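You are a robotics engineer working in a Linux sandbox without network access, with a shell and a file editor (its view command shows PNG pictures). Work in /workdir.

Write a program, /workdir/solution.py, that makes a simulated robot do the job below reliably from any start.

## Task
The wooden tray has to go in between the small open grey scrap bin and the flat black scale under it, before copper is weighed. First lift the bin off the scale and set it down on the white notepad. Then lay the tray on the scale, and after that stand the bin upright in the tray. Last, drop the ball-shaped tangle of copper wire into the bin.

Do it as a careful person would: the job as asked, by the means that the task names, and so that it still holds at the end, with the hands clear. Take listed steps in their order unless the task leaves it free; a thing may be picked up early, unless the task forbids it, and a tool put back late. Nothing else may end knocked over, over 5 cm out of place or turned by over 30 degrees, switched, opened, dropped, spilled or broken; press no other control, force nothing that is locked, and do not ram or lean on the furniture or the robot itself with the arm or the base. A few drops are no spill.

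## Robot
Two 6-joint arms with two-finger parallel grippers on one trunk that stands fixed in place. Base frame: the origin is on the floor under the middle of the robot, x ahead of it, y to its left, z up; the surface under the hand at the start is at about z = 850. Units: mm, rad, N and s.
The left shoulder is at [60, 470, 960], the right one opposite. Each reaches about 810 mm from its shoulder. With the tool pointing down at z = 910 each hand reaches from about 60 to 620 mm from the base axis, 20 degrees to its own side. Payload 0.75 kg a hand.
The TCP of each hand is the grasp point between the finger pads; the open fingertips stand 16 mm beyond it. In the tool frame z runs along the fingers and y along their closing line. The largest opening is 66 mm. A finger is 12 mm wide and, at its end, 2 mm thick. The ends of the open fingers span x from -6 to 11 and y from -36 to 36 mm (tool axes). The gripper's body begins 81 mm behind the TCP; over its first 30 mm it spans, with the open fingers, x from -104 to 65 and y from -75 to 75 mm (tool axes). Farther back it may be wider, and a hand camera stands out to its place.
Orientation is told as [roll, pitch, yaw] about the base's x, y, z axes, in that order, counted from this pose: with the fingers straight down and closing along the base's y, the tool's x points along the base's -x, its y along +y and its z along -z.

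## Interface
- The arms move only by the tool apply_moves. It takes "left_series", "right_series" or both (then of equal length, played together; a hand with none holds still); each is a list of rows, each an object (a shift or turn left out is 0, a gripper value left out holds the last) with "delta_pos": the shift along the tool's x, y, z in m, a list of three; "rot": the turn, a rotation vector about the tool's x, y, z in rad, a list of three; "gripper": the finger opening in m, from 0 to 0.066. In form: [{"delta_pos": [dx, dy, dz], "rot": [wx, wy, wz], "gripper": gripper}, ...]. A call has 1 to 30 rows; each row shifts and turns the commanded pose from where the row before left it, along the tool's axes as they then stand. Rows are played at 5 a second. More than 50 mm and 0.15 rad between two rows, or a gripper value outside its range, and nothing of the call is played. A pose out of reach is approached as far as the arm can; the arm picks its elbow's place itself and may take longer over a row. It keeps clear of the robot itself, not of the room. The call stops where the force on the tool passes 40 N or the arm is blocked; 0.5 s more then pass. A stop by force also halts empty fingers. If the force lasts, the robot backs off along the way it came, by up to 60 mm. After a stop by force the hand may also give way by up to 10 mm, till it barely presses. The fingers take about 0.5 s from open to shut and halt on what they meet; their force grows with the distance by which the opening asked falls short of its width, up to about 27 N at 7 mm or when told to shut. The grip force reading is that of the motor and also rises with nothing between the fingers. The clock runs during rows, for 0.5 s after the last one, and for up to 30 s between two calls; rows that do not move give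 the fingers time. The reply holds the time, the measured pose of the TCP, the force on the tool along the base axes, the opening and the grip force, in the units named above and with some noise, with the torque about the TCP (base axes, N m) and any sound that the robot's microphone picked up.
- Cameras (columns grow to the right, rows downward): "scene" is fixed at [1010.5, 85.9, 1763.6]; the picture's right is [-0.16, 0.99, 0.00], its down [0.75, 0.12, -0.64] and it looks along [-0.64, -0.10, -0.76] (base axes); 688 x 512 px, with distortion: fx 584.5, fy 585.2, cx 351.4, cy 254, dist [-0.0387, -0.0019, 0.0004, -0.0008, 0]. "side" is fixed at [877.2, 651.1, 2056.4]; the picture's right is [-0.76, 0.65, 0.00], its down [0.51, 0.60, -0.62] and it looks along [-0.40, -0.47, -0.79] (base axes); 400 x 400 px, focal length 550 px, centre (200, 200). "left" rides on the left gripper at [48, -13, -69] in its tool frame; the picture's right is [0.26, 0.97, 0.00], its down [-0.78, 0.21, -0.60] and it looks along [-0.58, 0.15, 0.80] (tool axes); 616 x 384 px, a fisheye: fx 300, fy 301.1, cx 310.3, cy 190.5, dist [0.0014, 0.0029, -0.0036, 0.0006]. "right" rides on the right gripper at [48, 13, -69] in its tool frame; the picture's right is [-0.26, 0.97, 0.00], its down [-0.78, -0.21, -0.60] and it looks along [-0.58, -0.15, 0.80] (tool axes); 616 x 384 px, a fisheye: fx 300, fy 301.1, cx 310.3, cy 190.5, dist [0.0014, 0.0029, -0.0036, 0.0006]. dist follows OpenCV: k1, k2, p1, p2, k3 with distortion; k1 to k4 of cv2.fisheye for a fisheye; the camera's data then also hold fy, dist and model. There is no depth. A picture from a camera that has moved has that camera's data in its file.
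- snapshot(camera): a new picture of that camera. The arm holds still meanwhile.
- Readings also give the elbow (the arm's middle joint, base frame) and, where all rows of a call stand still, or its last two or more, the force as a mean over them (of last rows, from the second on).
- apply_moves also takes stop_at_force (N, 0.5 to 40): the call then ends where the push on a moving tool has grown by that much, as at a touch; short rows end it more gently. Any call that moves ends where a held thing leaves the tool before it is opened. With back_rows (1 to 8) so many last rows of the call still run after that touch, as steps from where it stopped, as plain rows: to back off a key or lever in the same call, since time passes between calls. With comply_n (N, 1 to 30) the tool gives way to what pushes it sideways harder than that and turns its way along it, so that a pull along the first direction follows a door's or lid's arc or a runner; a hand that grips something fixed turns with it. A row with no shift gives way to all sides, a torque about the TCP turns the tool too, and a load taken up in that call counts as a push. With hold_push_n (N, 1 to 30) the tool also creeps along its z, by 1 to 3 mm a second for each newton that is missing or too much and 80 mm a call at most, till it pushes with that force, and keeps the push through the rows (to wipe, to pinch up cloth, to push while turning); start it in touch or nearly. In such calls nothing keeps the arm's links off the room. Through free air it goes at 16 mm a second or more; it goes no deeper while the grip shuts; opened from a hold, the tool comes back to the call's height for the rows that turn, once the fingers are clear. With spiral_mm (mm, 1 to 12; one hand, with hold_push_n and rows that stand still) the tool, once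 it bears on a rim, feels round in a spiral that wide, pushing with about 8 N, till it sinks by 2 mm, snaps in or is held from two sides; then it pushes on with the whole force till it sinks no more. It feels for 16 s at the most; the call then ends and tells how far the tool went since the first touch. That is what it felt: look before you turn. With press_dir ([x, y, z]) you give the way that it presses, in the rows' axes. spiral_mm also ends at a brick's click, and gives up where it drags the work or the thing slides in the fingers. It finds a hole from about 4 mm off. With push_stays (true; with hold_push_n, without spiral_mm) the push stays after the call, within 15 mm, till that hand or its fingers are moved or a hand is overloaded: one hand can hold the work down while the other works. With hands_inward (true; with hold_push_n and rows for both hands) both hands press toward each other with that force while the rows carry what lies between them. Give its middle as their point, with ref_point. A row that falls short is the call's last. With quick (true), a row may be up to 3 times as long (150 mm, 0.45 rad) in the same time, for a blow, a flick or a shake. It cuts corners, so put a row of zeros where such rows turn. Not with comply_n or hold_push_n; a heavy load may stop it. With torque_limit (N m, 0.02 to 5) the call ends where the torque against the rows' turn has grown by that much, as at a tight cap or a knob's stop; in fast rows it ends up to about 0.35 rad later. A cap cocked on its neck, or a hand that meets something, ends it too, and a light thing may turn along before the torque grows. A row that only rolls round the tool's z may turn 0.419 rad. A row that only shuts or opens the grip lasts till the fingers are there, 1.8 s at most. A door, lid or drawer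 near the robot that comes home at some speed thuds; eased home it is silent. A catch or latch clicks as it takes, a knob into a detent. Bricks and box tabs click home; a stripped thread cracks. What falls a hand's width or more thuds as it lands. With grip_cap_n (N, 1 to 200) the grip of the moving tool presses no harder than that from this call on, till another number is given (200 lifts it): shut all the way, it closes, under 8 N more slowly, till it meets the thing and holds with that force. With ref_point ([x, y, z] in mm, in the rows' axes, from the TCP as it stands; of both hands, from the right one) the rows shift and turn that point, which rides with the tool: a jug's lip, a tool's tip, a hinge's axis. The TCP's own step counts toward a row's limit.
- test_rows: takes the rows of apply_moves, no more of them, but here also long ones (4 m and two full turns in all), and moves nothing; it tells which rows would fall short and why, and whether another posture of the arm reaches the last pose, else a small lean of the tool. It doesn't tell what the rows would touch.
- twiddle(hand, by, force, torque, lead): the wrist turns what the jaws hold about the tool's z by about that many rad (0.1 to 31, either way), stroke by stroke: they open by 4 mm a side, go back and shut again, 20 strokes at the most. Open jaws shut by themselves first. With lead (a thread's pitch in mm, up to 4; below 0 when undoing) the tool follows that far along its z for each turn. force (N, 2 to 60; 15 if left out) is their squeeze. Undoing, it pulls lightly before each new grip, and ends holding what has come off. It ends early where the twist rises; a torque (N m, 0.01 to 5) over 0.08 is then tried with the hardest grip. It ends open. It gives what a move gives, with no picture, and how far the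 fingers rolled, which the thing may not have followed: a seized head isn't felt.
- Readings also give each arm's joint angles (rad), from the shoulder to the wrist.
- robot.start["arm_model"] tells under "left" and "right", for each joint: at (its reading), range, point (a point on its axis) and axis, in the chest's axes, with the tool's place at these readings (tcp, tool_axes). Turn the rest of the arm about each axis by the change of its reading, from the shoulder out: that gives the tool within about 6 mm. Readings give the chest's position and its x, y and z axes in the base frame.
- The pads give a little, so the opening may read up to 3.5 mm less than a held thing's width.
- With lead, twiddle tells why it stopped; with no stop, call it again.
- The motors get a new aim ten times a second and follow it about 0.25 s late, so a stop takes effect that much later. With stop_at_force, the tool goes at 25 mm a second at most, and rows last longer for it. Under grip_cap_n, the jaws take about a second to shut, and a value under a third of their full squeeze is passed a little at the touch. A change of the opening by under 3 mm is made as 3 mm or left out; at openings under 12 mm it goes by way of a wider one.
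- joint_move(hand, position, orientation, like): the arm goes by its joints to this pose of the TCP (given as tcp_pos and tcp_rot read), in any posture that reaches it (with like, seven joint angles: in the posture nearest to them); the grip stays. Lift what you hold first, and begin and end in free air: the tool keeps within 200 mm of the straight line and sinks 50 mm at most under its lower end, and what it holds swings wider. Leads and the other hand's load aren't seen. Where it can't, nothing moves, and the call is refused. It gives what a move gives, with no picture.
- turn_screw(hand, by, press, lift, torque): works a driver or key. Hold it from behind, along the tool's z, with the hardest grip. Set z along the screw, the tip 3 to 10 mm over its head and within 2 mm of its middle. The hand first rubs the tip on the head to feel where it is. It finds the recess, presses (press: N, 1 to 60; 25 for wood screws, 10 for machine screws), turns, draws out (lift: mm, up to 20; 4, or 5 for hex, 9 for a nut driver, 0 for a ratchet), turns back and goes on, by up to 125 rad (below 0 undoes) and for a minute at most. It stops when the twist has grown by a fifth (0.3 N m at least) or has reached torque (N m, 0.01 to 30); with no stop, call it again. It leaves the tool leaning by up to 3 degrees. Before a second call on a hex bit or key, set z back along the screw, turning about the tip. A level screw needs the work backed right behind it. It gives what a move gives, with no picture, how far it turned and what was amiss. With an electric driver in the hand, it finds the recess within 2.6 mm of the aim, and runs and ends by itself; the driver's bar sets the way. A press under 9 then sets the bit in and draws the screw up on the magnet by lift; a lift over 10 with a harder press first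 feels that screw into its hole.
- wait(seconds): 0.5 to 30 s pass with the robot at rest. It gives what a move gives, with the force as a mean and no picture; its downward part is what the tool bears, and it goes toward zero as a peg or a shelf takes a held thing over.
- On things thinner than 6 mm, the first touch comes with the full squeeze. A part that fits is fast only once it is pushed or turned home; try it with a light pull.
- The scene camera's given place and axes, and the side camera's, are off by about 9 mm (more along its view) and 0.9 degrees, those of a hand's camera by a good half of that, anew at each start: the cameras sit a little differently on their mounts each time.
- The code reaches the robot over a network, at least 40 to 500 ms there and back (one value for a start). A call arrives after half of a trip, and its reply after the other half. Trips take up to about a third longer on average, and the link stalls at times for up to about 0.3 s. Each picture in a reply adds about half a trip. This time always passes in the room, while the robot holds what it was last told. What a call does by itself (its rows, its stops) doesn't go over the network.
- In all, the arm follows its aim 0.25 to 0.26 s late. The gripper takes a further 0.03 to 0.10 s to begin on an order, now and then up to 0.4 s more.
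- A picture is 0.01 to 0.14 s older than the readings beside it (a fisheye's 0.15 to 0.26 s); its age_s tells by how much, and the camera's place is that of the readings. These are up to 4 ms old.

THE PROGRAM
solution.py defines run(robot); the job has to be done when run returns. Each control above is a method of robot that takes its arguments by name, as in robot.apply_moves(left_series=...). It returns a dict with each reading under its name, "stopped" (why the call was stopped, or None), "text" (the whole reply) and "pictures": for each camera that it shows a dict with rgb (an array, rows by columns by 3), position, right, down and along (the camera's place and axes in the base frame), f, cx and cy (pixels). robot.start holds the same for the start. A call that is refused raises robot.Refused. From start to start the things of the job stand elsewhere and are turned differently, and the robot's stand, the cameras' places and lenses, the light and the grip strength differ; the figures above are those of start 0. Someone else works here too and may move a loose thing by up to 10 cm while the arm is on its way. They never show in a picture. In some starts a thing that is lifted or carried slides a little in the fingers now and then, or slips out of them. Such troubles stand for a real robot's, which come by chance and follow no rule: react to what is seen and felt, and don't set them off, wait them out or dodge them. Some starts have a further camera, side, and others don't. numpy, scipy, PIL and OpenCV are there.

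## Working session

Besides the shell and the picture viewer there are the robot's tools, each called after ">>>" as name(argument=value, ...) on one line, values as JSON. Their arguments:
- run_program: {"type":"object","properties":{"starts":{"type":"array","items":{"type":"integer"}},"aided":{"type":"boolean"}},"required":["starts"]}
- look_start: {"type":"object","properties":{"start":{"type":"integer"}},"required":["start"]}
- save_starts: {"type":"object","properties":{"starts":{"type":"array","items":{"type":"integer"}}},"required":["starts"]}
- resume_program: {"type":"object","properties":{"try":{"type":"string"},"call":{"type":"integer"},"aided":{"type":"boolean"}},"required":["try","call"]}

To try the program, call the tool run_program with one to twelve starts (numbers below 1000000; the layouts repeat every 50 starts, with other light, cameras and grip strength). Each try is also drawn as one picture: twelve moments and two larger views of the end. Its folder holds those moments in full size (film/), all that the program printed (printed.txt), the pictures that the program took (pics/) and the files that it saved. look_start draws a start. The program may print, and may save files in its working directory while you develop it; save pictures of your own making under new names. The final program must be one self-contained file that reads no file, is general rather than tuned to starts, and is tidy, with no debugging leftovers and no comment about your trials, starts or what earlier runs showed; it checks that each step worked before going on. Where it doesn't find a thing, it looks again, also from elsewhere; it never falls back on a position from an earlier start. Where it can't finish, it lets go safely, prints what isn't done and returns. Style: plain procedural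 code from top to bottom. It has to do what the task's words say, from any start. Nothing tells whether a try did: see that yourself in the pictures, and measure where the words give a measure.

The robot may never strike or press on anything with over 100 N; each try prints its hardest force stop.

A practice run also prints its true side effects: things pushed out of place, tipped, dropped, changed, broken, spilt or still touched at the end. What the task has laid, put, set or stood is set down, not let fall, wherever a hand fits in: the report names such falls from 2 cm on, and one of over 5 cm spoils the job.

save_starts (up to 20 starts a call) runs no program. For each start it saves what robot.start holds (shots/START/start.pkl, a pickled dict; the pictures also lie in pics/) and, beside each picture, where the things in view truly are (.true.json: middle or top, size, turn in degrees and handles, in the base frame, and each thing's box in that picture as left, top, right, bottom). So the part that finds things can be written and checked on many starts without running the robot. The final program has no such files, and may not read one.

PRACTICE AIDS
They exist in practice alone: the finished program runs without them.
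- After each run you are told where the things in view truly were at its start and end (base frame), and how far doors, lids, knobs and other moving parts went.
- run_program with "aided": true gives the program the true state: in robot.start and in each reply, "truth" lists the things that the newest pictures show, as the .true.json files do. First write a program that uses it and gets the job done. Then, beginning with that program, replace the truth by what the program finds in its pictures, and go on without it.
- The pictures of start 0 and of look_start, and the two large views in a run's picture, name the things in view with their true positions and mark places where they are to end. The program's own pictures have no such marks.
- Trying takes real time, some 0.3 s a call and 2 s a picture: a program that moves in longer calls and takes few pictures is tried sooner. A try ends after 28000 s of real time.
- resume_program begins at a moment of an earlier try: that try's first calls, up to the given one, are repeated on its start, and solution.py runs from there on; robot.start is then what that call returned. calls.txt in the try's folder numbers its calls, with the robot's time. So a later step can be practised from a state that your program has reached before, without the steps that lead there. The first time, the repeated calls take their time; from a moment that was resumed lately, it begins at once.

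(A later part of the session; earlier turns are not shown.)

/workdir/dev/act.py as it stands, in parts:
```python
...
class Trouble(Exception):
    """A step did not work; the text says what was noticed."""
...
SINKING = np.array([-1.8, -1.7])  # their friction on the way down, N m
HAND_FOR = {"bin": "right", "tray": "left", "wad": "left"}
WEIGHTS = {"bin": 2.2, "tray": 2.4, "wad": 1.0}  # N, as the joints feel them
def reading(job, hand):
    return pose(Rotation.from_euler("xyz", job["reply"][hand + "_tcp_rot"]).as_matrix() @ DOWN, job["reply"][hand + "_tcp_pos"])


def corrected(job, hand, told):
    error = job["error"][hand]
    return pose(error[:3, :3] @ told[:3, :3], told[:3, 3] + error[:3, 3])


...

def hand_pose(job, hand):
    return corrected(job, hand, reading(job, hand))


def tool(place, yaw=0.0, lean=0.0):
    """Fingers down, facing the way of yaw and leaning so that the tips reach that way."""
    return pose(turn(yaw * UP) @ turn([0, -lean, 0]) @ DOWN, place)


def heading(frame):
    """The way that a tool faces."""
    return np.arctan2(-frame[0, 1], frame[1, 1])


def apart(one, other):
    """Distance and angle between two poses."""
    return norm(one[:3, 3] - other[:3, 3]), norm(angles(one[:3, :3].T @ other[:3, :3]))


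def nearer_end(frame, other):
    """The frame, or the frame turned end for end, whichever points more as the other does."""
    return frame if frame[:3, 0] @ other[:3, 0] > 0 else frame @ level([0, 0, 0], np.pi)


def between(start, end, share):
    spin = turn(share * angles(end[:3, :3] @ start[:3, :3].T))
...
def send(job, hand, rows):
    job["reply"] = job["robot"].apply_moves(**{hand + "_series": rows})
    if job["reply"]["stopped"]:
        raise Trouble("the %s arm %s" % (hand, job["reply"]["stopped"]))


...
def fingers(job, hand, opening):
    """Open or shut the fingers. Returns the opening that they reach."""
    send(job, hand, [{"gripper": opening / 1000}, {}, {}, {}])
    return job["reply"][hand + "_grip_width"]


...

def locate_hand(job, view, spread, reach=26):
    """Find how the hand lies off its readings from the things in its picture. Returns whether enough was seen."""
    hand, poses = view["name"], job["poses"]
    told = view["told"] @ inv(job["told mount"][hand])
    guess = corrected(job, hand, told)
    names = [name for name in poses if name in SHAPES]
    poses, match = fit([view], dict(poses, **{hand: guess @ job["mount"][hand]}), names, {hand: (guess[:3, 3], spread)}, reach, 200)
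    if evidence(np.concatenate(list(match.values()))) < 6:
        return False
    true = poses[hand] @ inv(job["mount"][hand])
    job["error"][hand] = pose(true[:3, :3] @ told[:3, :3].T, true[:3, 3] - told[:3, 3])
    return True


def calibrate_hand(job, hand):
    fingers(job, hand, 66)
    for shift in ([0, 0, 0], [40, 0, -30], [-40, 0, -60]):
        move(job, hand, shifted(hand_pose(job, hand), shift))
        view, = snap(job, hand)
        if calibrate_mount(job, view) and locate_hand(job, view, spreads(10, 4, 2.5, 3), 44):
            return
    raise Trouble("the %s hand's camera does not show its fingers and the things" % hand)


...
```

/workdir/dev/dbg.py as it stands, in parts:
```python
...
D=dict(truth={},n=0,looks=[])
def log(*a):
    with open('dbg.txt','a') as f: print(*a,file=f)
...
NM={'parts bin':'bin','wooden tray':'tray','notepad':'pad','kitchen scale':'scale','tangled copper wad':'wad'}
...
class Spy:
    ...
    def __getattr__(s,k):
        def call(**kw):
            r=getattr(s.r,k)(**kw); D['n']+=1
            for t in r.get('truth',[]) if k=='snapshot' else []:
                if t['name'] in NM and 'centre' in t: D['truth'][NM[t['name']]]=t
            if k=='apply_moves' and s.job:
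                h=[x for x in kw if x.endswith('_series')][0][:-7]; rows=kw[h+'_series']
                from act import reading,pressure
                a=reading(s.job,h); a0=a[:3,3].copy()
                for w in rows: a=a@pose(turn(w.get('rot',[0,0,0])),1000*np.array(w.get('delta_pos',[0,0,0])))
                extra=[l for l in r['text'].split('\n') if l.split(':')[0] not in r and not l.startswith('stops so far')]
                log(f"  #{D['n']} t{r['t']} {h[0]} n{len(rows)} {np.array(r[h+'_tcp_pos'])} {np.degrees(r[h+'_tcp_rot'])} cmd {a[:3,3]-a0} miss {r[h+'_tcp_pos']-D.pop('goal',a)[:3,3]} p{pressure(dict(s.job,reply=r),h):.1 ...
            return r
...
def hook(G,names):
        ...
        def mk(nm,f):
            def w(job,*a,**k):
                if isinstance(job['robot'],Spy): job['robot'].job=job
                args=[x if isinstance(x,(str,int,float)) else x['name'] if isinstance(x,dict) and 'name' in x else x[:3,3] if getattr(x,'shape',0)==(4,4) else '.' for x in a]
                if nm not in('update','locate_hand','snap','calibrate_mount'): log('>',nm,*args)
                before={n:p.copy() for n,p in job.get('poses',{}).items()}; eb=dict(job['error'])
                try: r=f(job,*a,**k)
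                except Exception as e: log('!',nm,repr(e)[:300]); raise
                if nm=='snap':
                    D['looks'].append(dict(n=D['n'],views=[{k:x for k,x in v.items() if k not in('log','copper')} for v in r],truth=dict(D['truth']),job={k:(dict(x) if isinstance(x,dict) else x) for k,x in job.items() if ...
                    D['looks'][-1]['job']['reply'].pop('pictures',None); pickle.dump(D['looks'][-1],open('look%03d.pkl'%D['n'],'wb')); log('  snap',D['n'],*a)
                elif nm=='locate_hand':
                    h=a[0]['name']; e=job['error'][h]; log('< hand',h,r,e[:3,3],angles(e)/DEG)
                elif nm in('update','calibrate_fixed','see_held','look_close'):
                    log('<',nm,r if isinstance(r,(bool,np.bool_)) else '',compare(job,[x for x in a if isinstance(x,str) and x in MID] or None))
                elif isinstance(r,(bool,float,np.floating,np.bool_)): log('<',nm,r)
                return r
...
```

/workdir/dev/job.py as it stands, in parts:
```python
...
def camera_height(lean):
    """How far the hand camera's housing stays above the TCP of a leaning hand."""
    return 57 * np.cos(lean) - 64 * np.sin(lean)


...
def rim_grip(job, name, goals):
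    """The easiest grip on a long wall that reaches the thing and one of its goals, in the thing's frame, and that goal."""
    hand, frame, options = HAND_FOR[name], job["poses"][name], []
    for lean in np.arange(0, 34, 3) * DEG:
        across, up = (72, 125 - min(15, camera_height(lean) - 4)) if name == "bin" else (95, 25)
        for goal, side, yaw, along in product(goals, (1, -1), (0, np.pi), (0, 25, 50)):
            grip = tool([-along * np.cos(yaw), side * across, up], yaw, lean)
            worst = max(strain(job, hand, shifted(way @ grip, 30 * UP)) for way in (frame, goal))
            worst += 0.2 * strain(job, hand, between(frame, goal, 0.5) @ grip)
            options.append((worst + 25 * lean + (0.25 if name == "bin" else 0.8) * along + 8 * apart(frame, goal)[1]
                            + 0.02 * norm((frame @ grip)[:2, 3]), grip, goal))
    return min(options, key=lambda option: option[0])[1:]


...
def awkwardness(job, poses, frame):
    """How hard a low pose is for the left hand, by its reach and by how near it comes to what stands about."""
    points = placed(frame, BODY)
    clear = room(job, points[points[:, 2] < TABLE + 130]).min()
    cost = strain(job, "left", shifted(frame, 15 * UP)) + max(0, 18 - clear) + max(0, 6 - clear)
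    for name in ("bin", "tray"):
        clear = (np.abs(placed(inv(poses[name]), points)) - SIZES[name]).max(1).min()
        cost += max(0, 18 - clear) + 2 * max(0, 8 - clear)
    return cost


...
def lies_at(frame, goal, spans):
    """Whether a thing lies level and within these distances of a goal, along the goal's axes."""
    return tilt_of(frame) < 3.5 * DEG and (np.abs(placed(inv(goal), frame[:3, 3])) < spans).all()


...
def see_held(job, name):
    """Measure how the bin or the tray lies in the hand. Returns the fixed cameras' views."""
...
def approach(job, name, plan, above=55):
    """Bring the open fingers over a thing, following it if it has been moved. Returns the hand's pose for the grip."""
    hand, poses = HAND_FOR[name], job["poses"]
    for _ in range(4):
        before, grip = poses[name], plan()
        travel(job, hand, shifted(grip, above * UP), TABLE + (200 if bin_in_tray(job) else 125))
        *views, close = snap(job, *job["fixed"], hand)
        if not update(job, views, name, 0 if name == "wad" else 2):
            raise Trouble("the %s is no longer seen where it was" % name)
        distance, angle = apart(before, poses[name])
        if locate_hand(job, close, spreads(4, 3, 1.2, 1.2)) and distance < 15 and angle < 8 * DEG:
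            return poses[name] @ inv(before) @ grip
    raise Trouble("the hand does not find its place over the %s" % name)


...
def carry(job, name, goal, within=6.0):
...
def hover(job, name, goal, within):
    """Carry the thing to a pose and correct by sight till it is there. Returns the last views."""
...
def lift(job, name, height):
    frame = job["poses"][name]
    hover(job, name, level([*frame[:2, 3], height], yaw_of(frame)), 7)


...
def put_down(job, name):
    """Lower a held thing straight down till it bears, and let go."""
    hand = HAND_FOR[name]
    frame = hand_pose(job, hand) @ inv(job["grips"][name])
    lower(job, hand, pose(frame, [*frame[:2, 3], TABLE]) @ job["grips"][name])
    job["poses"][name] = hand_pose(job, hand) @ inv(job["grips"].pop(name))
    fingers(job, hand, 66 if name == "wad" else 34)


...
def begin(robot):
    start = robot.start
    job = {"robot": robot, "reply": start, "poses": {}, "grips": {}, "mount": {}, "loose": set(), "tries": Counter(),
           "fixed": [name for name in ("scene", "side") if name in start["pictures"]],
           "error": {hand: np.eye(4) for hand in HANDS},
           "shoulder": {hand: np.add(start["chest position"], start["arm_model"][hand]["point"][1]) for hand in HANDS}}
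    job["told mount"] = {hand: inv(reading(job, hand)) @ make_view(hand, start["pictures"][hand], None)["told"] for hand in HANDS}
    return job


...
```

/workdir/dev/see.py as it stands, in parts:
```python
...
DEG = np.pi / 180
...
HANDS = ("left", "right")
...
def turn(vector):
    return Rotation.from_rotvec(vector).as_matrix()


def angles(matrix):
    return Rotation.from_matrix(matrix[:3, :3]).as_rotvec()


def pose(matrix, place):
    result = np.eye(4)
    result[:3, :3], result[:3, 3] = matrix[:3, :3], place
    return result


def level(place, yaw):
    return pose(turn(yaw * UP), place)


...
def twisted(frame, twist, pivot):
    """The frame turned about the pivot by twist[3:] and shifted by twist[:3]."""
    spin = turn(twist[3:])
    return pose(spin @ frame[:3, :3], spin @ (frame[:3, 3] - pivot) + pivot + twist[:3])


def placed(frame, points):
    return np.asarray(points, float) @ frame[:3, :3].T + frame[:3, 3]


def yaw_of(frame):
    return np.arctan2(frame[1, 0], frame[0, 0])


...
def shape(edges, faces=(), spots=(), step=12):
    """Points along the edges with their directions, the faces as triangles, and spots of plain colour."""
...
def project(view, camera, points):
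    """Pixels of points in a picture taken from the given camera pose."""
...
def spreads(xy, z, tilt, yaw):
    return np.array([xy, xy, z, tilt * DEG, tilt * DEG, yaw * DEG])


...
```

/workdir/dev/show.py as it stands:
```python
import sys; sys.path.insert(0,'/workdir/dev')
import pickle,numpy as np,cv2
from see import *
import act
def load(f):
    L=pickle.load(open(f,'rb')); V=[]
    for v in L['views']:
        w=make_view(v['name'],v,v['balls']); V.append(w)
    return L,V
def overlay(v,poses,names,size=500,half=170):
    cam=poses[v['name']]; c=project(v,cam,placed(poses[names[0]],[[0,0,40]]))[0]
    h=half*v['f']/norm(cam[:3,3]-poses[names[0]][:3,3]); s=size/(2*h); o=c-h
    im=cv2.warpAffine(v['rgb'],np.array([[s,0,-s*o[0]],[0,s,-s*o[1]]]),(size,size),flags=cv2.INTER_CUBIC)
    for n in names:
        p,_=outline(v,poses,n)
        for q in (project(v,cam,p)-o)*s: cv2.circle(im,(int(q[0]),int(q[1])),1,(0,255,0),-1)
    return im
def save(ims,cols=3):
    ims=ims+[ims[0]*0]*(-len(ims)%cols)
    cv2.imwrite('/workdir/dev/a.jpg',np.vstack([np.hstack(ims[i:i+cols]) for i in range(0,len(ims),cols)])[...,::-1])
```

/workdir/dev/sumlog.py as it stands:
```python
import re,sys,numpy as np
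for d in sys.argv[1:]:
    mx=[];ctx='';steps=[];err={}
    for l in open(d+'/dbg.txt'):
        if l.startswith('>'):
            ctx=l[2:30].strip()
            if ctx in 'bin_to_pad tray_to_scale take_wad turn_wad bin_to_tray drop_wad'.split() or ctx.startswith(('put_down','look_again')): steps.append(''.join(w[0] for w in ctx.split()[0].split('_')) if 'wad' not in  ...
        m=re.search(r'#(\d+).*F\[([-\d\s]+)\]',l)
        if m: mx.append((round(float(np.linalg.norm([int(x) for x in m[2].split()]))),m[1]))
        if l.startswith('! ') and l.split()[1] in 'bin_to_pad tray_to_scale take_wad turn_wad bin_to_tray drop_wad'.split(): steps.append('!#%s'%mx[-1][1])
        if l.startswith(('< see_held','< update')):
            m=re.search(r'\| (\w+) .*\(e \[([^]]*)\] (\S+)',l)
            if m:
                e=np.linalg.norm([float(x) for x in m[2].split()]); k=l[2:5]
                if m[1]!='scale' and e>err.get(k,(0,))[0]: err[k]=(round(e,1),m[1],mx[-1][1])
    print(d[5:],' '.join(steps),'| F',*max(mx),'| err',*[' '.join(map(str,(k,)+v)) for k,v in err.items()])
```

```bash
cd /workdir; python3 - <<'E'
s=open('dev/act.py').read()
s=s.replace('''HAND_FOR = {''','''JOINT_OFFSETS = np.array([0.7, 0.5, 0, 0.5, 2.3, 1.5, 2.3]) * DEG  # by how much their readings are usually off
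HAND_FOR = {''')
s=s.replace('''def hand_pose(job, hand):
    return corrected(job, hand, reading(job, hand))
''','''def hand_pose(job, hand):
    return corrected(job, hand, reading(job, hand))


def error_sources(job, hand):
    """How a usual offset of each joint, and of the table as it is seen, shifts and turns the hand in its present posture."""
    start, tcp = job["robot"].start, reading(job, hand)[:3, 3]
    arm, link, columns = start["arm_model"][hand], pose(np.transpose(start["chest axes"]), start["chest position"]), []
    for at, point, axis, angle in zip(arm["at"], np.array(arm["point"]), np.array(arm["axis"]), job["reply"][hand + "_joint angles"]):
        way = link[:3, :3] @ axis
        columns.append(np.append(np.cross(way, tcp - placed(link, point)), way))
        link = link @ twisted(np.eye(4), np.append([0, 0, 0], (angle - at) * axis), point)
    return np.hstack([np.transpose(columns) * JOINT_OFFSETS, np.diag(spreads(6, 2, 0, 0.5))])


def predict_error(job, hand):
    """Carry the error that was seen last over to the present posture, by the offsets that explain all sightings best."""
    if job["sightings"][hand]:
        sources, errors = (np.array(part) for part in zip(*job["sightings"][hand]))
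        noise = spreads(2, 2, 0.7, 0.7)
        rows = np.vstack(sources / noise[:, None])
        offsets = np.linalg.solve(rows.T @ rows + np.eye(rows.shape[1]), rows.T @ (errors / noise).ravel())
        error = errors[-1] + (error_sources(job, hand) - sources[-1]) @ offsets
        job["error"][hand] = pose(turn(error[3:]), error[:3])
''')
s=s.replace('''    job["reply"] = job["robot"].apply_moves(**{hand + "_series": rows})
''','''    job["reply"] = job["robot"].apply_moves(**{hand + "_series": rows})
    predict_error(job, hand)
''')
s=s.replace('''    job["error"][hand] = pose(true[:3, :3] @ told[:3, :3].T, true[:3, 3] - told[:3, 3])
    return True''','''    error = np.append((true - told)[:3, 3], angles(true[:3, :3] @ told[:3, :3].T))
    job["sightings"][hand].append((error_sources(job, hand), error))
    predict_error(job, hand)
    return True''')
s=s.replace('def locate_hand(job, view, spread, reach=26):','def locate_hand(job, view, spread):').replace('spread)}, reach, 200)','spread)}, 44, 200)').replace('spreads(10, 4, 2.5, 3), 44)','spreads(10, 4, 2.5, 3))')
s=s.replace('{"gripper": opening / 1000}','{"gripper": min(opening, 66) / 1000}')
open('dev/act.py','w').write(s)
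s=open('dev/job.py').read()
s=s.replace('spreads(4, 3, 1.2, 1.2)','spreads(6, 4, 1.3, 1.3)')
s=s.replace('''           "error": {hand: np.eye(4) for hand in HANDS},''','''           "error": {hand: np.eye(4) for hand in HANDS}, "sightings": {hand: [] for hand in HANDS},''')
s=s.replace("max(0, 18 - clear) + max(0, 6 - clear)","max(0, 18 - clear) + 3 * max(0, 8 - clear)")
s=s.replace("125 - min(15, camera_height(lean) - 4)","125 - min(24, camera_height(lean) - 4)")
s=s.replace('''    frame = job["poses"][name]
    hover(job, name, level([*frame[:2, 3], height], yaw_of(frame)), 7)
''','''    """Lift a thing straight up; if it slides in the fingers, put it back so that it can be gripped anew."""
    frame, grip = job["poses"][name], job["grips"][name]
    goal = level([*frame[:2, 3], height], yaw_of(frame))
    carry(job, name, goal, 4)
    see_held(job, name)
    if job["grips"][name][2, 3] > grip[2, 3] + 11:
        put_down(job, name)
        raise Trouble("the %s slides in the fingers" % name)
    if not lies_at(job["poses"][name], goal, (10, 10, 7)):
        hover(job, name, goal, 7)
''')
s=s.replace('''    job["poses"][name] = hand_pose(job, hand) @ inv(job["grips"].pop(name))
''','''    job["poses"][name] = hand_pose(job, hand) @ inv(job["grips"].pop(name))
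    job["loose"].add(name)
''')
open('dev/job.py','w').write(s)
d=open('dev/dbg.py').read()
d=d.replace('''D['truth'][NM[t['name']]]=t
''','''D['truth'][NM[t['name']]]=t
                if t['name'] not in NM or t['name']=='kitchen scale':
                    key=(t['name'],) if 'hank' not in t['name'] else None; c=np.array(t.get('centre',[0,0,0]),float)
                    if key and norm(D.setdefault(key,c)-c)>2.5: log('* moved',t['name'],c-D[key]); D[key]=c
''')
d=d.replace('''log('<',nm,r if isinstance(r,(bool,np.bool_)) else \'\'''','''log('<',nm,r if isinstance(r,(bool,np.bool_)) else job['grips'][a[0]][:3,3] if nm=='see_held' else \'\'''')
d=d.replace('''e=job['error'][h]; log('< hand',h,r,e[:3,3],angles(e)/DEG)''','''e=job['error'][h]; log('< hand',h,r,e[:3,3],angles(e)/DEG,'by',(e-eb[h])[:3,3])''')
open('dev/dbg.py','w').write(d)
s=open('dev/sumlog.py').read()
s=s.replace("        if l.startswith(('< see_held'","        if l.startswith('* moved'): steps.append('*%s#%s'%(l[8:].strip(),mx[-1][1]))\n        if l.startswith('< hand') and ' by ' in l and int(mx[-1][1])>16:\n            e=np.linalg.norm([float(x) for x in l.split('by [')[1].strip()[:-1].split()])\n            if e>err.get('hand',(0,))[0]: err['hand']=(round(e,1),mx[-1][1])\n        if l.startswith(('< see_held'")
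open('dev/sumlog.py','w').write(s)
E
grep -n "see_held' else" dev/dbg.py | head -2; cat dev/t13.py
```

```text
59:                    log('<',nm,r if isinstance(r,(bool,np.bool_)) else job['grips'][a[0]][:3,3] if nm=='see_held' else '',compare(job,[x for x in a if isinstance(x,str) and x in MID] or None))
from wplan import *
import time,os
os.makedirs('cache',exist_ok=True)
def full(s):
    job=layout(s); P=job['poses']
    st=pickle.load(open(f'/workdir/shots/{s}/start.pkl','rb')); v=make_view('scene',st['pictures']['scene'],np.zeros((0,4)))
    P['scene']=v['told']
    if not os.path.exists(f'cache/{s}.npy'):
        Q,_=fit([v],P,['bin','tray','pad','wad'],{'scene':(v['told'][:3,3],spreads(15,10,1,1))},28,200); np.save(f'cache/{s}.npy',Q['scene'])
    P['scene']=np.load(f'cache/{s}.npy'); job['clutter']=v,clutter_map(v,P)
    return job
if __name__=='__main__':
  for s in range(40):
    job=full(s); P=job['poses']; CPw=placed(P['scale']@CF,CP); P['bin']=pad_goal(job); o=''
    tp=placed(P['tray'],SHAPES['tray']['points'])
    for k in range(3):
        a=sk=twist_angle(job)
        if not a: break
        w=P['wad']; st=twist_pose(job,a)[1]; S=[st,twisted(st,[0,0,0,0,0,a],w[:3,3])]
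        o+=' | tw%.0f sk%.0f L%.0f l%.0f ca%.0f tr%.0f'%(sk/DEG,wad_skew(job,st)/DEG,np.degrees(np.arccos(-st[2,2])),max(length(job,x) for x in S),min(clear(x,CPw) for x in S),min(clear(x,tp) for x in S)); P['wad']=w@level([0,0,0],a)
    P['tray']=tray_goal(job); tp=placed(P['tray'],SHAPES['tray']['points']); g=wad_grip(job)[1]; o+=' AGAIN'*bool(twist_angle(job))
    print('%2d as%3.0f bin%3.0f gap%3.0f/%3.0f ph%3.0f sk%3.0f L%.0f z%.0f l%.0f carton %2.0f tray %2.0f'%(s,(P['tray']-P['scale'])[1,3],norm((P['bin']-P['pad'])[:2,3]),gap('tray',P['tray'],'bin',P['bin']),gap('tray',P['tray'],'wad',P['wad']),(heading(g)-bearing(job,g[:3,3]))/DEG,wad_skew(job,g)/DEG,np.degrees(np.arccos(-g[2,2])),g[2,3]-850,length(job,shifted(g,15*UP)),clear(g,CPw),clear(g,tp)),o)
```

>>> run_program(starts=[1,4,7,25,31,14,17,20], aided=true)

```text
start 1: the program ran to its end; ended at 440 s after 315 calls; force stops 0; side effects: none; picture: runs/023_start1/film.png
truly, at the start (base frame, mm): parts bin middle [460.0, -60.0, 931.0], turned 90.0 degrees; notepad middle [350.0, -318.0, 854.0], turned -167.0 degrees; wooden tray middle [392.0, 215.0, 865.0], turned -86.0 degrees; kitchen scale pan top [458.0, -60.0, 868.0], turned -90.0 degrees; wooden tray top [392.0, 215.0, 858.0], turned -86.0 degrees; tangled copper wad middle [628.0, 81.0, 886.0], turned 3.0 degrees; parts bin top [460.0, -60.0, 873.0], turned 90.0 degrees; kitchen scale middle [440.0, -60.0, 859.0], turned -90.0 degrees
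truly, at the end (base frame, mm): parts bin middle [469.0, -62.0, 938.0], turned -180.0 degrees; notepad middle [350.0, -318.0, 854.0], turned -167.0 degrees; wooden tray middle [468.0, -63.0, 883.0], turned -90.0 degrees; kitchen scale pan top [458.0, -60.0, 868.0], turned -90.0 degrees; wooden tray top [468.0, -63.0, 876.0], turned -90.0 degrees; tangled copper wad middle [475.0, -23.0, 916.0], turned 47.0 degrees; parts bin top [469.0, -62.0, 880.0], turned -180.0 degrees; kitchen scale tare button middle [354.0, -115.0, 869.0], slid to -0.0 (shut 0.0, open 2.0); kitchen scale middle [440.0, -60.0, 859.0], turned -90.0 degrees; varnish tin lid middle [600.0, -310.0, 857.0], turned 90.0 degrees; copper wire hank middle [622.0, 240.0, 858.0], turned 42.0 degrees; green scrap carton middle [674.0, 304.0, 915.0], turned 51.0 degrees
truly, parts that move: kitchen scale tare button slides from 0 (shut) to 2 (open) mm: -0 at the start, -0 to -0 on the way, -0 at the end; small red pliers handle turns from 0 (shut) to 32 (open) degrees: 0 at the start, 0 to 0 on the way, 0 at the end
The job is done.

start 4: the program ran to its end; ended at 454 s after 355 calls; force stops 0; side effects: none; picture: runs/023_start4/film.png
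truly, at the start (base frame, mm): parts bin middle [460.0, -10.0, 931.0], turned 90.0 degrees; notepad middle [397.0, -291.0, 854.0], turned 179.0 degrees; wooden tray middle [383.0, 255.0, 865.0], turned -175.0 degrees; kitchen scale pan top [458.0, -10.0, 868.0], turned -90.0 degrees; wooden tray top [383.0, 255.0, 858.0], turned -175.0 degrees; tangled copper wad middle [649.0, 138.0, 886.0], turned 6.0 degrees; parts bin top [460.0, -10.0, 873.0], turned 90.0 degrees; kitchen scale middle [440.0, -10.0, 859.0], turned -90.0 degrees; steel rule middle [624.0, -514.0, 851.0], turned 122.0 degrees
truly, at the end (base frame, mm): parts bin middle [465.0, -7.0, 938.0], turned -178.0 degrees; notepad middle [397.0, -291.0, 854.0], turned 178.0 degrees; wooden tray middle [472.0, -10.0, 883.0], turned 90.0 degrees; kitchen scale pan top [458.0, -10.0, 868.0], turned -90.0 degrees; tangled copper wad middle [436.0, 19.0, 910.0], turned 80.0 degrees; parts bin top [465.0, -7.0, 880.0], turned -178.0 degrees; kitchen scale tare button middle [354.0, -65.0, 869.0], slid to -0.0 (shut 0.0, open 2.0); varnish tin lid middle [600.0, -260.0, 857.0], turned 90.0 degrees; kitchen scale middle [440.0, -10.0, 859.0], turned -90.0 degrees; copper wire hank middle [622.0, 290.0, 858.0], turned 42.0 degrees; green scrap carton middle [674.0, 354.0, 915.0], turned 51.0 degrees
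truly, parts that move: kitchen scale tare button slides from 0 (shut) to 2 (open) mm: -0 at the start, -0 to -0 on the way, -0 at the end; small red pliers handle turns from 0 (shut) to 32 (open) degrees: 0 at the start, 0 to 0 on the way, 0 at the end
Trouble: the bin slides in the fingers
The job is done.

start 7: the program ran to its end; ended at 510 s after 303 calls; force stops 0; side effects: none; picture: runs/023_start7/film.png
truly, at the start (base frame, mm): parts bin middle [460.0, -60.0, 931.0], turned 90.0 degrees; notepad middle [338.0, -324.0, 854.0], turned 13.0 degrees; wooden tray middle [368.0, 187.0, 865.0], turned 77.0 degrees; kitchen scale pan top [458.0, -60.0, 868.0], turned -90.0 degrees; wooden tray top [368.0, 187.0, 858.0], turned 77.0 degrees; tangled copper wad middle [559.0, 88.0, 886.0], turned 92.0 degrees; parts bin top [460.0, -60.0, 873.0], turned 90.0 degrees; kitchen scale middle [440.0, -60.0, 859.0], turned -90.0 degrees; kettle base plug middle [271.0, 800.0, 990.0], turned 90.0 degrees; copper wire hank middle [470.0, 680.0, 855.0], turned 69.0 degrees
truly, at the end (base frame, mm): parts bin middle [472.0, -94.0, 938.0], turned 179.0 degrees; notepad middle [338.0, -324.0, 854.0], turned 13.0 degrees; wooden tray middle [467.0, -91.0, 883.0], turned 90.0 degrees; kitchen scale pan top [458.0, -60.0, 868.0], turned -90.0 degrees; wooden tray top [467.0, -91.0, 876.0], turned 90.0 degrees; tangled copper wad middle [450.0, -121.0, 910.0], turned -62.0 degrees; parts bin top [472.0, -93.0, 880.0], turned 179.0 degrees; kitchen scale tare button middle [354.0, -115.0, 869.0], slid to -0.0 (shut 0.0, open 2.0); kitchen scale middle [440.0, -60.0, 859.0], turned -90.0 degrees; varnish tin lid middle [600.0, -310.0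, 857.0], turned 90.0 degrees; copper wire hank middle [622.0, 240.0, 858.0], turned 42.0 degrees
truly, parts that move: kitchen scale tare button slides from 0 (shut) to 2 (open) mm: 1.1 at the start, -0 to 2 on the way, -0 at the end
The job is done.

start 25: the program ran to its end; ended at 380 s after 323 calls; force stops 0; side effects: none; picture: runs/023_start25/film.png
truly, at the start (base frame, mm): parts bin middle [460.0, 40.0, 931.0], turned 90.0 degrees; notepad middle [358.0, -199.0, 854.0], turned -178.0 degrees; wooden tray middle [352.0, 334.0, 865.0], turned -86.0 degrees; kitchen scale pan top [458.0, 40.0, 868.0], turned -90.0 degrees; wooden tray top [352.0, 334.0, 858.0], turned -86.0 degrees; tangled copper wad middle [649.0, 185.0, 886.0], turned -177.0 degrees; parts bin top [460.0, 40.0, 873.0], turned 90.0 degrees; kitchen scale middle [440.0, 40.0, 859.0], turned -90.0 degrees; steel rule middle [624.0, -464.0, 851.0], turned 122.0 degrees
truly, at the end (base frame, mm): parts bin middle [472.0, 39.0, 938.0], turned 0.0 degrees; notepad middle [358.0, -199.0, 854.0], turned -178.0 degrees; wooden tray middle [471.0, 41.0, 883.0], turned -91.0 degrees; tangled copper wad middle [495.0, 62.0, 916.0], turned -148.0 degrees; kitchen scale tare button middle [354.0, -15.0, 869.0], slid to -0.0 (shut 0.0, open 2.0); kitchen scale middle [440.0, 40.0, 859.0], turned -90.0 degrees; varnish tin lid middle [600.0, -210.0, 857.0], turned 90.0 degrees; copper wire hank middle [622.0, 340.0, 858.0], turned 42.0 degrees
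truly, parts that move: kitchen scale tare button slides from 0 (shut) to 2 (open) mm: -0 at the start, -0 to -0 on the way, -0 at the end; small red pliers handle turns from 0 (shut) to 32 (open) degrees: 0 at the start, 0 to 0 on the way, 0 at the end
The job is done.

start 31: the program ran to its end; ended at 421 s after 327 calls; force stops 0; side effects: none; picture: runs/023_start31/film.png
truly, at the start (base frame, mm): parts bin middle [460.0, -10.0, 931.0], turned 90.0 degrees; notepad middle [369.0, -279.0, 854.0], turned -36.0 degrees; wooden tray middle [373.0, 249.0, 865.0], turned -111.0 degrees; kitchen scale pan top [458.0, -10.0, 868.0], turned -90.0 degrees; wooden tray top [373.0, 249.0, 858.0], turned -111.0 degrees; tangled copper wad middle [597.0, 139.0, 886.0], turned 176.0 degrees; parts bin top [460.0, -10.0, 873.0], turned 90.0 degrees; kitchen scale middle [440.0, -10.0, 859.0], turned -90.0 degrees; steel rule middle [624.0, -514.0, 851.0], turned 122.0 degrees
truly, at the end (base frame, mm): parts bin middle [471.0, -26.0, 938.0], turned 180.0 degrees; notepad middle [369.0, -279.0, 854.0], turned -36.0 degrees; wooden tray middle [470.0, -21.0, 883.0], turned -90.0 degrees; kitchen scale pan top [458.0, -10.0, 868.0], turned -90.0 degrees; wooden tray top [470.0, -21.0, 876.0], turned -90.0 degrees; tangled copper wad middle [453.0, -90.0, 910.0], turned 49.0 degrees; parts bin top [471.0, -26.0, 880.0], turned 180.0 degrees; kitchen scale tare button middle [354.0, -65.0, 869.0], slid to -0.0 (shut 0.0, open 2.0); varnish tin lid middle [600.0, -260.0, 857.0], turned 90.0 degrees; kitchen scale middle [440.0, -10.0, 859.0], turned -90.0 degrees; copper wire hank middle [622.0, 290.0, 858.0], turned 42.0 degrees
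truly, parts that move: kitchen scale tare button slides from 0 (shut) to 2 (open) mm: -0 at the start, -0 to -0 on the way, -0 at the end; small red pliers handle turns from 0 (shut) to 32 (open) degrees: 0 at the start, 0 to 0 on the way, 0 at the end
Trouble: the bin is not in the fingers
Trouble: the left arm stopped in row 1 (right hand): the held thing left the tool; the commanded pose is now the measured one
The job is done.

start 14: the program ran to its end; ended at 408 s after 333 calls; force stops 0; side effects: none; picture: runs/023_start14/film.png
truly, at the start (base frame, mm): parts bin middle [460.0, -60.0, 931.0], turned 90.0 degrees; notepad middle [365.0, -306.0, 854.0], turned 114.0 degrees; wooden tray middle [367.0, 246.0, 865.0], turned 73.0 degrees; kitchen scale pan top [458.0, -60.0, 868.0], turned -90.0 degrees; wooden tray top [367.0, 246.0, 858.0], turned 73.0 degrees; tangled copper wad middle [629.0, 76.0, 886.0], turned 102.0 degrees; parts bin top [460.0, -60.0, 873.0], turned 90.0 degrees; kitchen scale middle [440.0, -60.0, 859.0], turned -90.0 degrees
truly, at the end (base frame, mm): parts bin middle [471.0, -66.0, 938.0], turned 178.0 degrees; notepad middle [365.0, -306.0, 854.0], turned 114.0 degrees; wooden tray middle [469.0, -68.0, 883.0], turned 89.0 degrees; kitchen scale pan top [458.0, -60.0, 868.0], turned -90.0 degrees; wooden tray top [469.0, -68.0, 876.0], turned 89.0 degrees; tangled copper wad middle [473.0, -3.0, 910.0], turned -1.0 degrees; parts bin top [471.0, -66.0, 880.0], turned 178.0 degrees; kitchen scale tare button middle [354.0, -115.0, 869.0], slid to -0.0 (shut 0.0, open 2.0); kitchen scale middle [440.0, -60.0, 859.0], turned -90.0 degrees; varnish tin lid middle [600.0, -310.0, 857.0],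 turned 90.0 degrees; copper wire hank middle [621.0, 240.0, 858.0], turned 42.0 degrees; green scrap carton middle [674.0, 304.0, 915.0], turned 51.0 degrees
truly, parts that move: kitchen scale tare button slides from 0 (shut) to 2 (open) mm: -0 at the start, -0 to -0 on the way, -0 at the end; small red pliers handle turns from 0 (shut) to 32 (open) degrees: 0 at the start, 0 to 0 on the way, 0 at the end
Trouble: the bin slides in the fingers
The job is done.

start 17: the program ran to its end; ended at 434 s after 293 calls; force stops 0; side effects: none; picture: runs/023_start17/film.png
truly, at the start (base frame, mm): parts bin middle [460.0, -10.0, 931.0], turned 90.0 degrees; notepad middle [386.0, -282.0, 854.0], turned -110.0 degrees; wooden tray middle [373.0, 300.0, 865.0], turned -109.0 degrees; kitchen scale pan top [458.0, -10.0, 868.0], turned -90.0 degrees; wooden tray top [373.0, 300.0, 858.0], turned -109.0 degrees; tangled copper wad middle [646.0, 65.0, 886.0], turned 172.0 degrees; parts bin top [460.0, -10.0, 873.0], turned 90.0 degrees; kitchen scale middle [440.0, -10.0, 859.0], turned -90.0 degrees; steel rule middle [624.0, -514.0, 851.0], turned 122.0 degrees
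truly, at the end (base frame, mm): parts bin middle [465.0, -5.0, 938.0], turned -180.0 degrees; notepad middle [386.0, -282.0, 854.0], turned -110.0 degrees; wooden tray middle [467.0, -8.0, 883.0], turned -90.0 degrees; tangled copper wad middle [441.0, 14.0, 910.0], turned 58.0 degrees; kitchen scale tare button middle [354.0, -65.0, 869.0], slid to -0.0 (shut 0.0, open 2.0); varnish tin lid middle [600.0, -260.0, 857.0], turned 90.0 degrees; copper wire hank middle [622.0, 290.0, 858.0], turned 42.0 degrees; kitchen scale middle [440.0, -10.0, 859.0], turned -90.0 degrees; green scrap carton middle [674.0, 354.0, 915.0], turned 51.0 degrees
truly, parts that move: kitchen scale tare button slides from 0 (shut) to 2 (open) mm: -0 at the start, -0 to -0 on the way, -0 at the end; small red pliers handle turns from 0 (shut) to 32 (open) degrees: 0 at the start, 0 to 0 on the way, 0 at the end
The job is done.

start 20: the program ran to its end; ended at 410 s after 320 calls; force stops 0; side effects: none; picture: runs/023_start20/film.png
truly, at the start (base frame, mm): parts bin middle [460.0, -10.0, 931.0], turned 90.0 degrees; notepad middle [390.0, -271.0, 854.0], turned 168.0 degrees; wooden tray middle [380.0, 321.0, 865.0], turned -99.0 degrees; kitchen scale pan top [458.0, -10.0, 868.0], turned -90.0 degrees; wooden tray top [380.0, 321.0, 858.0], turned -99.0 degrees; tangled copper wad middle [639.0, 115.0, 886.0], turned 1.0 degrees; parts bin top [460.0, -10.0, 873.0], turned 90.0 degrees; kitchen scale middle [440.0, -10.0, 859.0], turned -90.0 degrees; steel rule middle [624.0, -514.0, 851.0], turned 122.0 degrees
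truly, at the end (base frame, mm): parts bin middle [467.0, -18.0, 938.0], turned 180.0 degrees; notepad middle [390.0, -271.0, 854.0], turned 168.0 degrees; wooden tray middle [466.0, -17.0, 883.0], turned -90.0 degrees; tangled copper wad middle [470.0, 22.0, 916.0], turned 35.0 degrees; kitchen scale tare button middle [354.0, -65.0, 869.0], slid to -0.0 (shut 0.0, open 2.0); varnish tin lid middle [600.0, -260.0, 857.0], turned 90.0 degrees; kitchen scale middle [440.0, -10.0, 859.0], turned -90.0 degrees; copper wire hank middle [622.0, 290.0, 858.0], turned 42.0 degrees
truly, parts that move: kitchen scale tare button slides from 0 (shut) to 2 (open) mm: -0 at the start, -0 to -0 on the way, -0 at the end; small red pliers handle turns from 0 (shut) to 32 (open) degrees: 0 at the start, 0 to 0 on the way, 0 at the end
The job is done.
```

```bash
cd /workdir; python3 dev/sumlog.py runs/023_*
```

```text
023_start1 btp turn tts take btt drop | F 33 114 | err upd 2.8 bin 312 hand 5.0 131 see 4.9 bin 265
023_start14 btp turn tts take btt pd !#239 btt drop | F 29 78 | err upd 1.3 bin 209 hand 5.6 20 see 2.6 bin 296
023_start17 btp turn tts take btt drop | F 39 179 | err upd 4.2 bin 170 hand 5.5 20 see 3.3 bin 49
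023_start20 btp turn tts take btt drop | F 36 206 | err upd 1.4 bin 317 hand 7.1 20 see 2.7 bin 270
023_start25 btp turn tts take btt drop | F 32 267 | err upd 2.5 bin 320 hand 5.8 133 see 4.4 bin 41
023_start31 btp !#33 btp turn tts take btt drop | F 38 213 | err upd 3.5 bin 236 hand 6.5 242 see 5.2 bin 255
023_start4 btp turn tts take btt pd !#263 btt drop | F 31 117 | err upd 3.7 bin 352 hand 6.8 239 see 3.9 bin 317
023_start7 btp turn tts take btt drop | F 28 157 | err upd 2.3 bin 277 hand 11.0 83 see 3.2 bin 254
```

```bash
cd /workdir; f(){ cut -c1-150 | grep -v '^> see_held\|snap\|^< fingers'; }; echo 7; sed -n '/^> bin_to_pad/,/^< see_held/p' runs/023_start7/dbg.txt | f | tail -11; echo 31; sed -n '/^> bin_to_pad/,/^< see_held/p' runs/023_start31/dbg.txt | f | sed -n '9,24p'; for s in 4 14; do echo $s; sed -n '/^> bin_to_tray/,/^! bin_to_tray/p' runs/023_start$s/dbg.txt | f | awk '/^! bin_to/{exit} /^< lower/{p=1} p'; done
```

```text
7
  #25 t45.1 r n5 [ 462.6 -136.9 1012.7] [  1.9 -17.3  -1.6] cmd [-2.7 -6.5  6.4] miss [0.2 2.8 3. ] p-10.1 g44.1/0 F[17 16  4]
  #26 t47.1 r n5 [ 462.2 -139.4 1003. ] [  1.8 -17.   -1.8] cmd [  0.1  -2.7 -16.4] miss [-0.3  0.4  2.3] p-6.4 g44.1/0 F[11 12  5]
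  #27 t49.2 r n5 [ 461.4 -140.4  992. ] [  2.  -16.8  -2.1] cmd [  0.7  -0.1 -23.1] miss [-1.1 -0.6  1. ] p0.6 g44.1/0 F[2 2 6]
  #28 t51.2 r n5 [ 462.4 -139.8  980.2] [  1.6 -16.2  -2.3] cmd [  1.1   0.5 -12. ] miss [-0.1  0.1  0.2] p0.4 g44.1/0 F[-3 -3  2]
  #29 t53.1 r n4 [ 463.  -141.5  967.1] [  1.7 -16.6  -2.2] cmd [-0.6 -1.   2.8] miss [ 0.4 -1.4 -4.6] p-8.6 g44.1/0 F[14 13  2]
< lower -0.57587864081529
> fingers right 0
  #30 t55.3 r n4 [ 463.  -141.3  967. ] [  1.8 -16.7  -2.1] cmd [0. 0. 0.] miss [ 0.   0.2 -0.1] p-7.4 g2.7/29 F[7 6 0]
  #31 t57.1 r n4 [ 464.1 -142.1  987.1] [  0.9 -16.4  -1.8] cmd [ 1.3  1.3 36.1] miss [ 1.3 -0.8 -4.5] p-15.7 g2.7/29 F[  2   1 -12]
  #32 t58.6 r n2 [ 460.6 -142.3  989. ] [  1.  -16.5  -1.9] cmd [-4.3 -1.4 -1.3] miss [-2.  -1.4 -2.6] p-14.3 g2.7/28 F[18 16  0]
< see_held [  1.1 -72.1 100.2]  | bin [462.3 -67.8 949.3] y-0.8 t2.7 (e [-1.1  1.2 -0.7] -1 T3)
31
< update True  | bin [466.1 -16.7 930.4] y0.5 t0.2 (e [-0.5 -0.4 -0.5] 0 T0)
< hand right True [ 9.7 -8.3 -2.4] [-0.6  0.2 -0.1] by [-0.3  0.9 -2.9]
> lower right [467.  -88.6 983.8] 0
  #25 t34.7 r n5 [ 457.7  -79.6 1027.5] [  0.5 -33.    0.3] cmd [-4.8 -5.1  5.8] miss [0.5 0.7 0.5] p-10.7 g44.1/0 F[17 20  4]
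  #26 t36.4 r n5 [ 456.9  -78.9 1017.2] [  0.7 -32.8   0.6] cmd [ -0.4  -0.7 -12. ] miss [-0.4  1.4  1.7] p-9.8 g44.1/0 F[13 21  4]
  #27 t38.1 r n5 [ 456.9  -80.6 1008.5] [  0.6 -32.9   0.3] cmd [  0.7  -0.9 -20.2] miss [-0.4 -0.3  3.3] p-4.3 g44.1/0 F[ 9 12  6]
  #28 t39.8 r n5 [457.5 -80.5 998.5] [  1.  -33.2   0.2] cmd [  0.7   0.7 -20.1] miss [ 0.2 -0.2  2. ] p0.9 g44.1/0 F[1 3 6]
  #29 t41.3 r n4 [457.4 -80.4 991. ] [  1.  -33.3   0.1] cmd [-0.2  0.2 -8.3] miss [ 0.1 -0.1  0.8] p1.9 g44.1/0 F[1 3 7]
  #30 t42.6 r n3 [457.7 -80.9 987.3] [  0.6 -33.    0.3] cmd [ 1.1  1.8 -0.5] miss [ 0.4 -0.6  0.3] p1.7 g44.1/0 F[-6 -7  2]
  #31 t43.5 r n1 [457.6 -81.2 987.2] [  0.5 -33.    0.3] cmd [0.  0.  3.8] miss [-0.1 -0.3 -3.9] p-1.1 g44.1/0 F[ -9 -14  -4]
< lower 1.1260553394553199
> fingers right 0
  #32 t45.1 r n4 [457.4 -80.3 988.7] [  0.6 -32.9   0.4] cmd [0. 0. 0.] miss [-0.2  0.9  1.5] p2.8 g2.7/33 F[-10 -14   0]
  #33 t46.6 r n4 [ 457.6  -81.7 1011.5] [  0.3 -32.9   0.4] cmd [-1.3 -2.4 50.1] miss [ 0.5 -0.3 -0. ] p-11.2 g5.3/1 F[ 0  0 -9]
! see_held Trouble('the bin is not in the fingers')
! bin_to_pad Trouble('the bin is not in the fingers')
4
< lower -0.8867633472128773
> fingers right 0
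  #250 t318.8 r n4 [ 322.9 -282.7  973. ] [ -0.4 -33.1  86.1] cmd [0. 0. 0.] miss [ 0.1 -0.1 -0.3] p0.3 g2.6/33 F[0 2 7]
  #251 t320.2 r n4 [ 325.1 -281.9 1000.4] [ -0.9 -33.1  85.1] cmd [ 2.5  1.2 43.9] miss [ 2.6  0.5 -0. ] p-11.7 g2.6/33 F[ 2  0 -6]
  #252 t321.7 r n4 [ 320.9 -282.4 1029.5] [ -0.2 -32.7  85.6] cmd [-2.8 -0.2 30.4] miss [-1.  -0.2  1.8] p-19.2 g3.0/33 F[  3   0 -14]
< see_held [ -0.1  75.6 139.9]  | bin [ 382.2 -293.9  943.5] y85.4 t9.1 (e [1.7 0.6 1.6] -0 T9)
> put_down bin
> lower right [ 319.9 -289.6 1000.1]
  #257 t325.3 r n5 [ 320.2 -281.5 1015.7] [  0.4 -32.6  85.6] cmd [ -2.8  -0.9 -29.3] miss [-0.8  0.8 -2.7] p-0.7 g2.6/33 F[-1 -2  5]
  #258 t326.9 r n5 [ 320.5 -283.  1005.4] [ -0.4 -32.8  86.2] cmd [  0.8  -0.8 -12. ] miss [-0.5 -0.7  1.7] p-0.3 g2.6/33 F[0 1 7]
  #259 t328.2 r n3 [ 321.6 -282.6 1001. ] [ -0.8 -33.   85.9] cmd [ 0.6  0.8 -4. ] miss [ 0.5 -0.4 -0.4] p-0.1 g2.6/33 F[ 1 -1  7]
  #260 t329.5 r n3 [ 321.7 -282.6  998. ] [ -0.6 -33.   85.7] cmd [-0.5  0.4 -4. ] miss [ 0.6 -0.4  1. ] p1.5 g2.6/33 F[ 0 -1  8]
  #261 t330.7 r n3 [ 321.9 -282.5  997.9] [ -0.7 -33.   85.6] cmd [-0.6  0.4 -4. ] miss [ 0.8 -0.3  3.9] p8.7 g2.6/33 F[ 0 -5 16]
  #262 t331.5 r n1 [ 321.6 -282.4  998. ] [ -0.5 -33.   85.4] cmd [0.  0.  6.6] miss [-0.3  0.1 -6.5] p-3.4 g2.6/33 F[-4 -1  0]
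< lower -1.065081717462249
> fingers right 34
  #263 t333.6 r n4 [ 321.3 -282.4  997.8] [ -0.5 -32.9  85.5] cmd [0. 0. 0.] miss [-0.3  0.  -0.2] p-6.5 g33.7/0 F[2 0 0]
14
< lower 0.13887493800211814
> fingers right 0
  #226 t280.0 r n4 [ 357.1 -240.5  953.4] [  2.2 -13.9   1.4] cmd [0. 0. 0.] miss [ 0.1  0.1 -1. ] p2.2 g2.7/33 F[1 1 9]
  #227 t281.4 r n4 [ 358.5 -237.9  986.8] [  3.5 -14.5   0.4] cmd [ 3.   2.4 51.3] miss [1.4 2.8 4.6] p-13.9 g8.3/1 F[ 0  2 -9]
  #228 t282.8 r n4 [ 356.  -240.  1009.1] [  2.7 -13.4   0.8] cmd [-1.7 -2.2 24.1] miss [-0.8  0.1 -1.8] p-16.9 g2.7/33 F[  2   1 -12]
< see_held [ -1.8  73.8 124.5]  | bin [ 361.7 -306.8  949.6] y4.1 t2.4 (e [-0.8 -1.1 -0.3] -0 T3)
> put_down bin
> lower right [ 355.8 -235.7  977.3]
  #233 t286.3 r n5 [ 354.2 -241.8  996.3] [  2.2 -12.9   1.3] cmd [ -2.4  -2.1 -30.6] miss [-1.7 -1.8 -1.8] p-2.4 g2.7/33 F[0 2 3]
  #234 t287.9 r n5 [ 356.3 -239.5  985. ] [  2.7 -13.4   0.5] cmd [  1.7   1.6 -12. ] miss [0.4 0.7 0.7] p-1.1 g2.7/33 F[0 1 4]
  #235 t289.1 r n3 [ 356.9 -239.8  979.8] [  2.8 -13.8   0.8] cmd [-0.2 -1.1 -7.7] miss [0.8 0.8 2.5] p1.1 g2.7/32 F[0 1 7]
  #236 t290.3 r n3 [ 356.9 -240.   977.6] [  2.8 -14.    0.9] cmd [-0.7 -1.  -4. ] miss [0.7 0.8 1.8] p4.8 g2.7/33 F[ 3  4 14]
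  #237 t291.6 r n3 [ 357.1 -240.2  977.5] [  3.  -14.2   0.6] cmd [-0.6 -0.9 -4. ] miss [0.8 0.7 3.9] p8.7 g2.7/33 F[ 4  5 20]
  #238 t292.4 r n1 [ 355.9 -242.   977.7] [  2.4 -13.7   0.7] cmd [0. 0. 9.] miss [-1.2 -1.8 -8.8] p-3.2 g2.7/33 F[-4 -2 -1]
< lower 4.354687175223262
> fingers right 34
  #239 t294.0 r n4 [ 354.4 -243.4  977.3] [  2.1 -13.2   0. ] cmd [0. 0. 0.] miss [-1.5 -1.4 -0.4] p-2.1 g33.6/0 F[-7 -6 -3]
```

```bash
cd /workdir/dev; python3 - <<'E'
from show import *
import glob
ims=[]
for d in ('023_start7','022_start5','021_start32','023_start1'):
    fs=sorted(glob.glob('/workdir/runs/%s/look*.pkl'%d)); k=0
    for f in (fs[4],fs[9],fs[-1]):
        L,V=load(f); P=L['job']['poses']; v=V[1] if f!=fs[4] else V[-1]
        if v['name'] in HANDS: P[v['name']]=act.corrected(L['job'],v['name'],v['told'])
        c=project(v,P[v['name']],placed(P['scale'],[[-87,0,18]]))[0]; h=90*v['f']/norm(P[v['name']][:3,3]-P['scale'][:3,3]); s=300/(2*h); o=c-h
        ims.append(cv2.warpAffine(v['rgb'],np.array([[s,0,-s*o[0]],[0,s,-s*o[1]]]),(300,300),flags=cv2.INTER_CUBIC))
save(ims,6)
E
ls ../runs/023_start7/film | tail -5
```

```text
07_315s.png
08_357s.png
09_405s.png
10_446s.png
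11_510s.png
```

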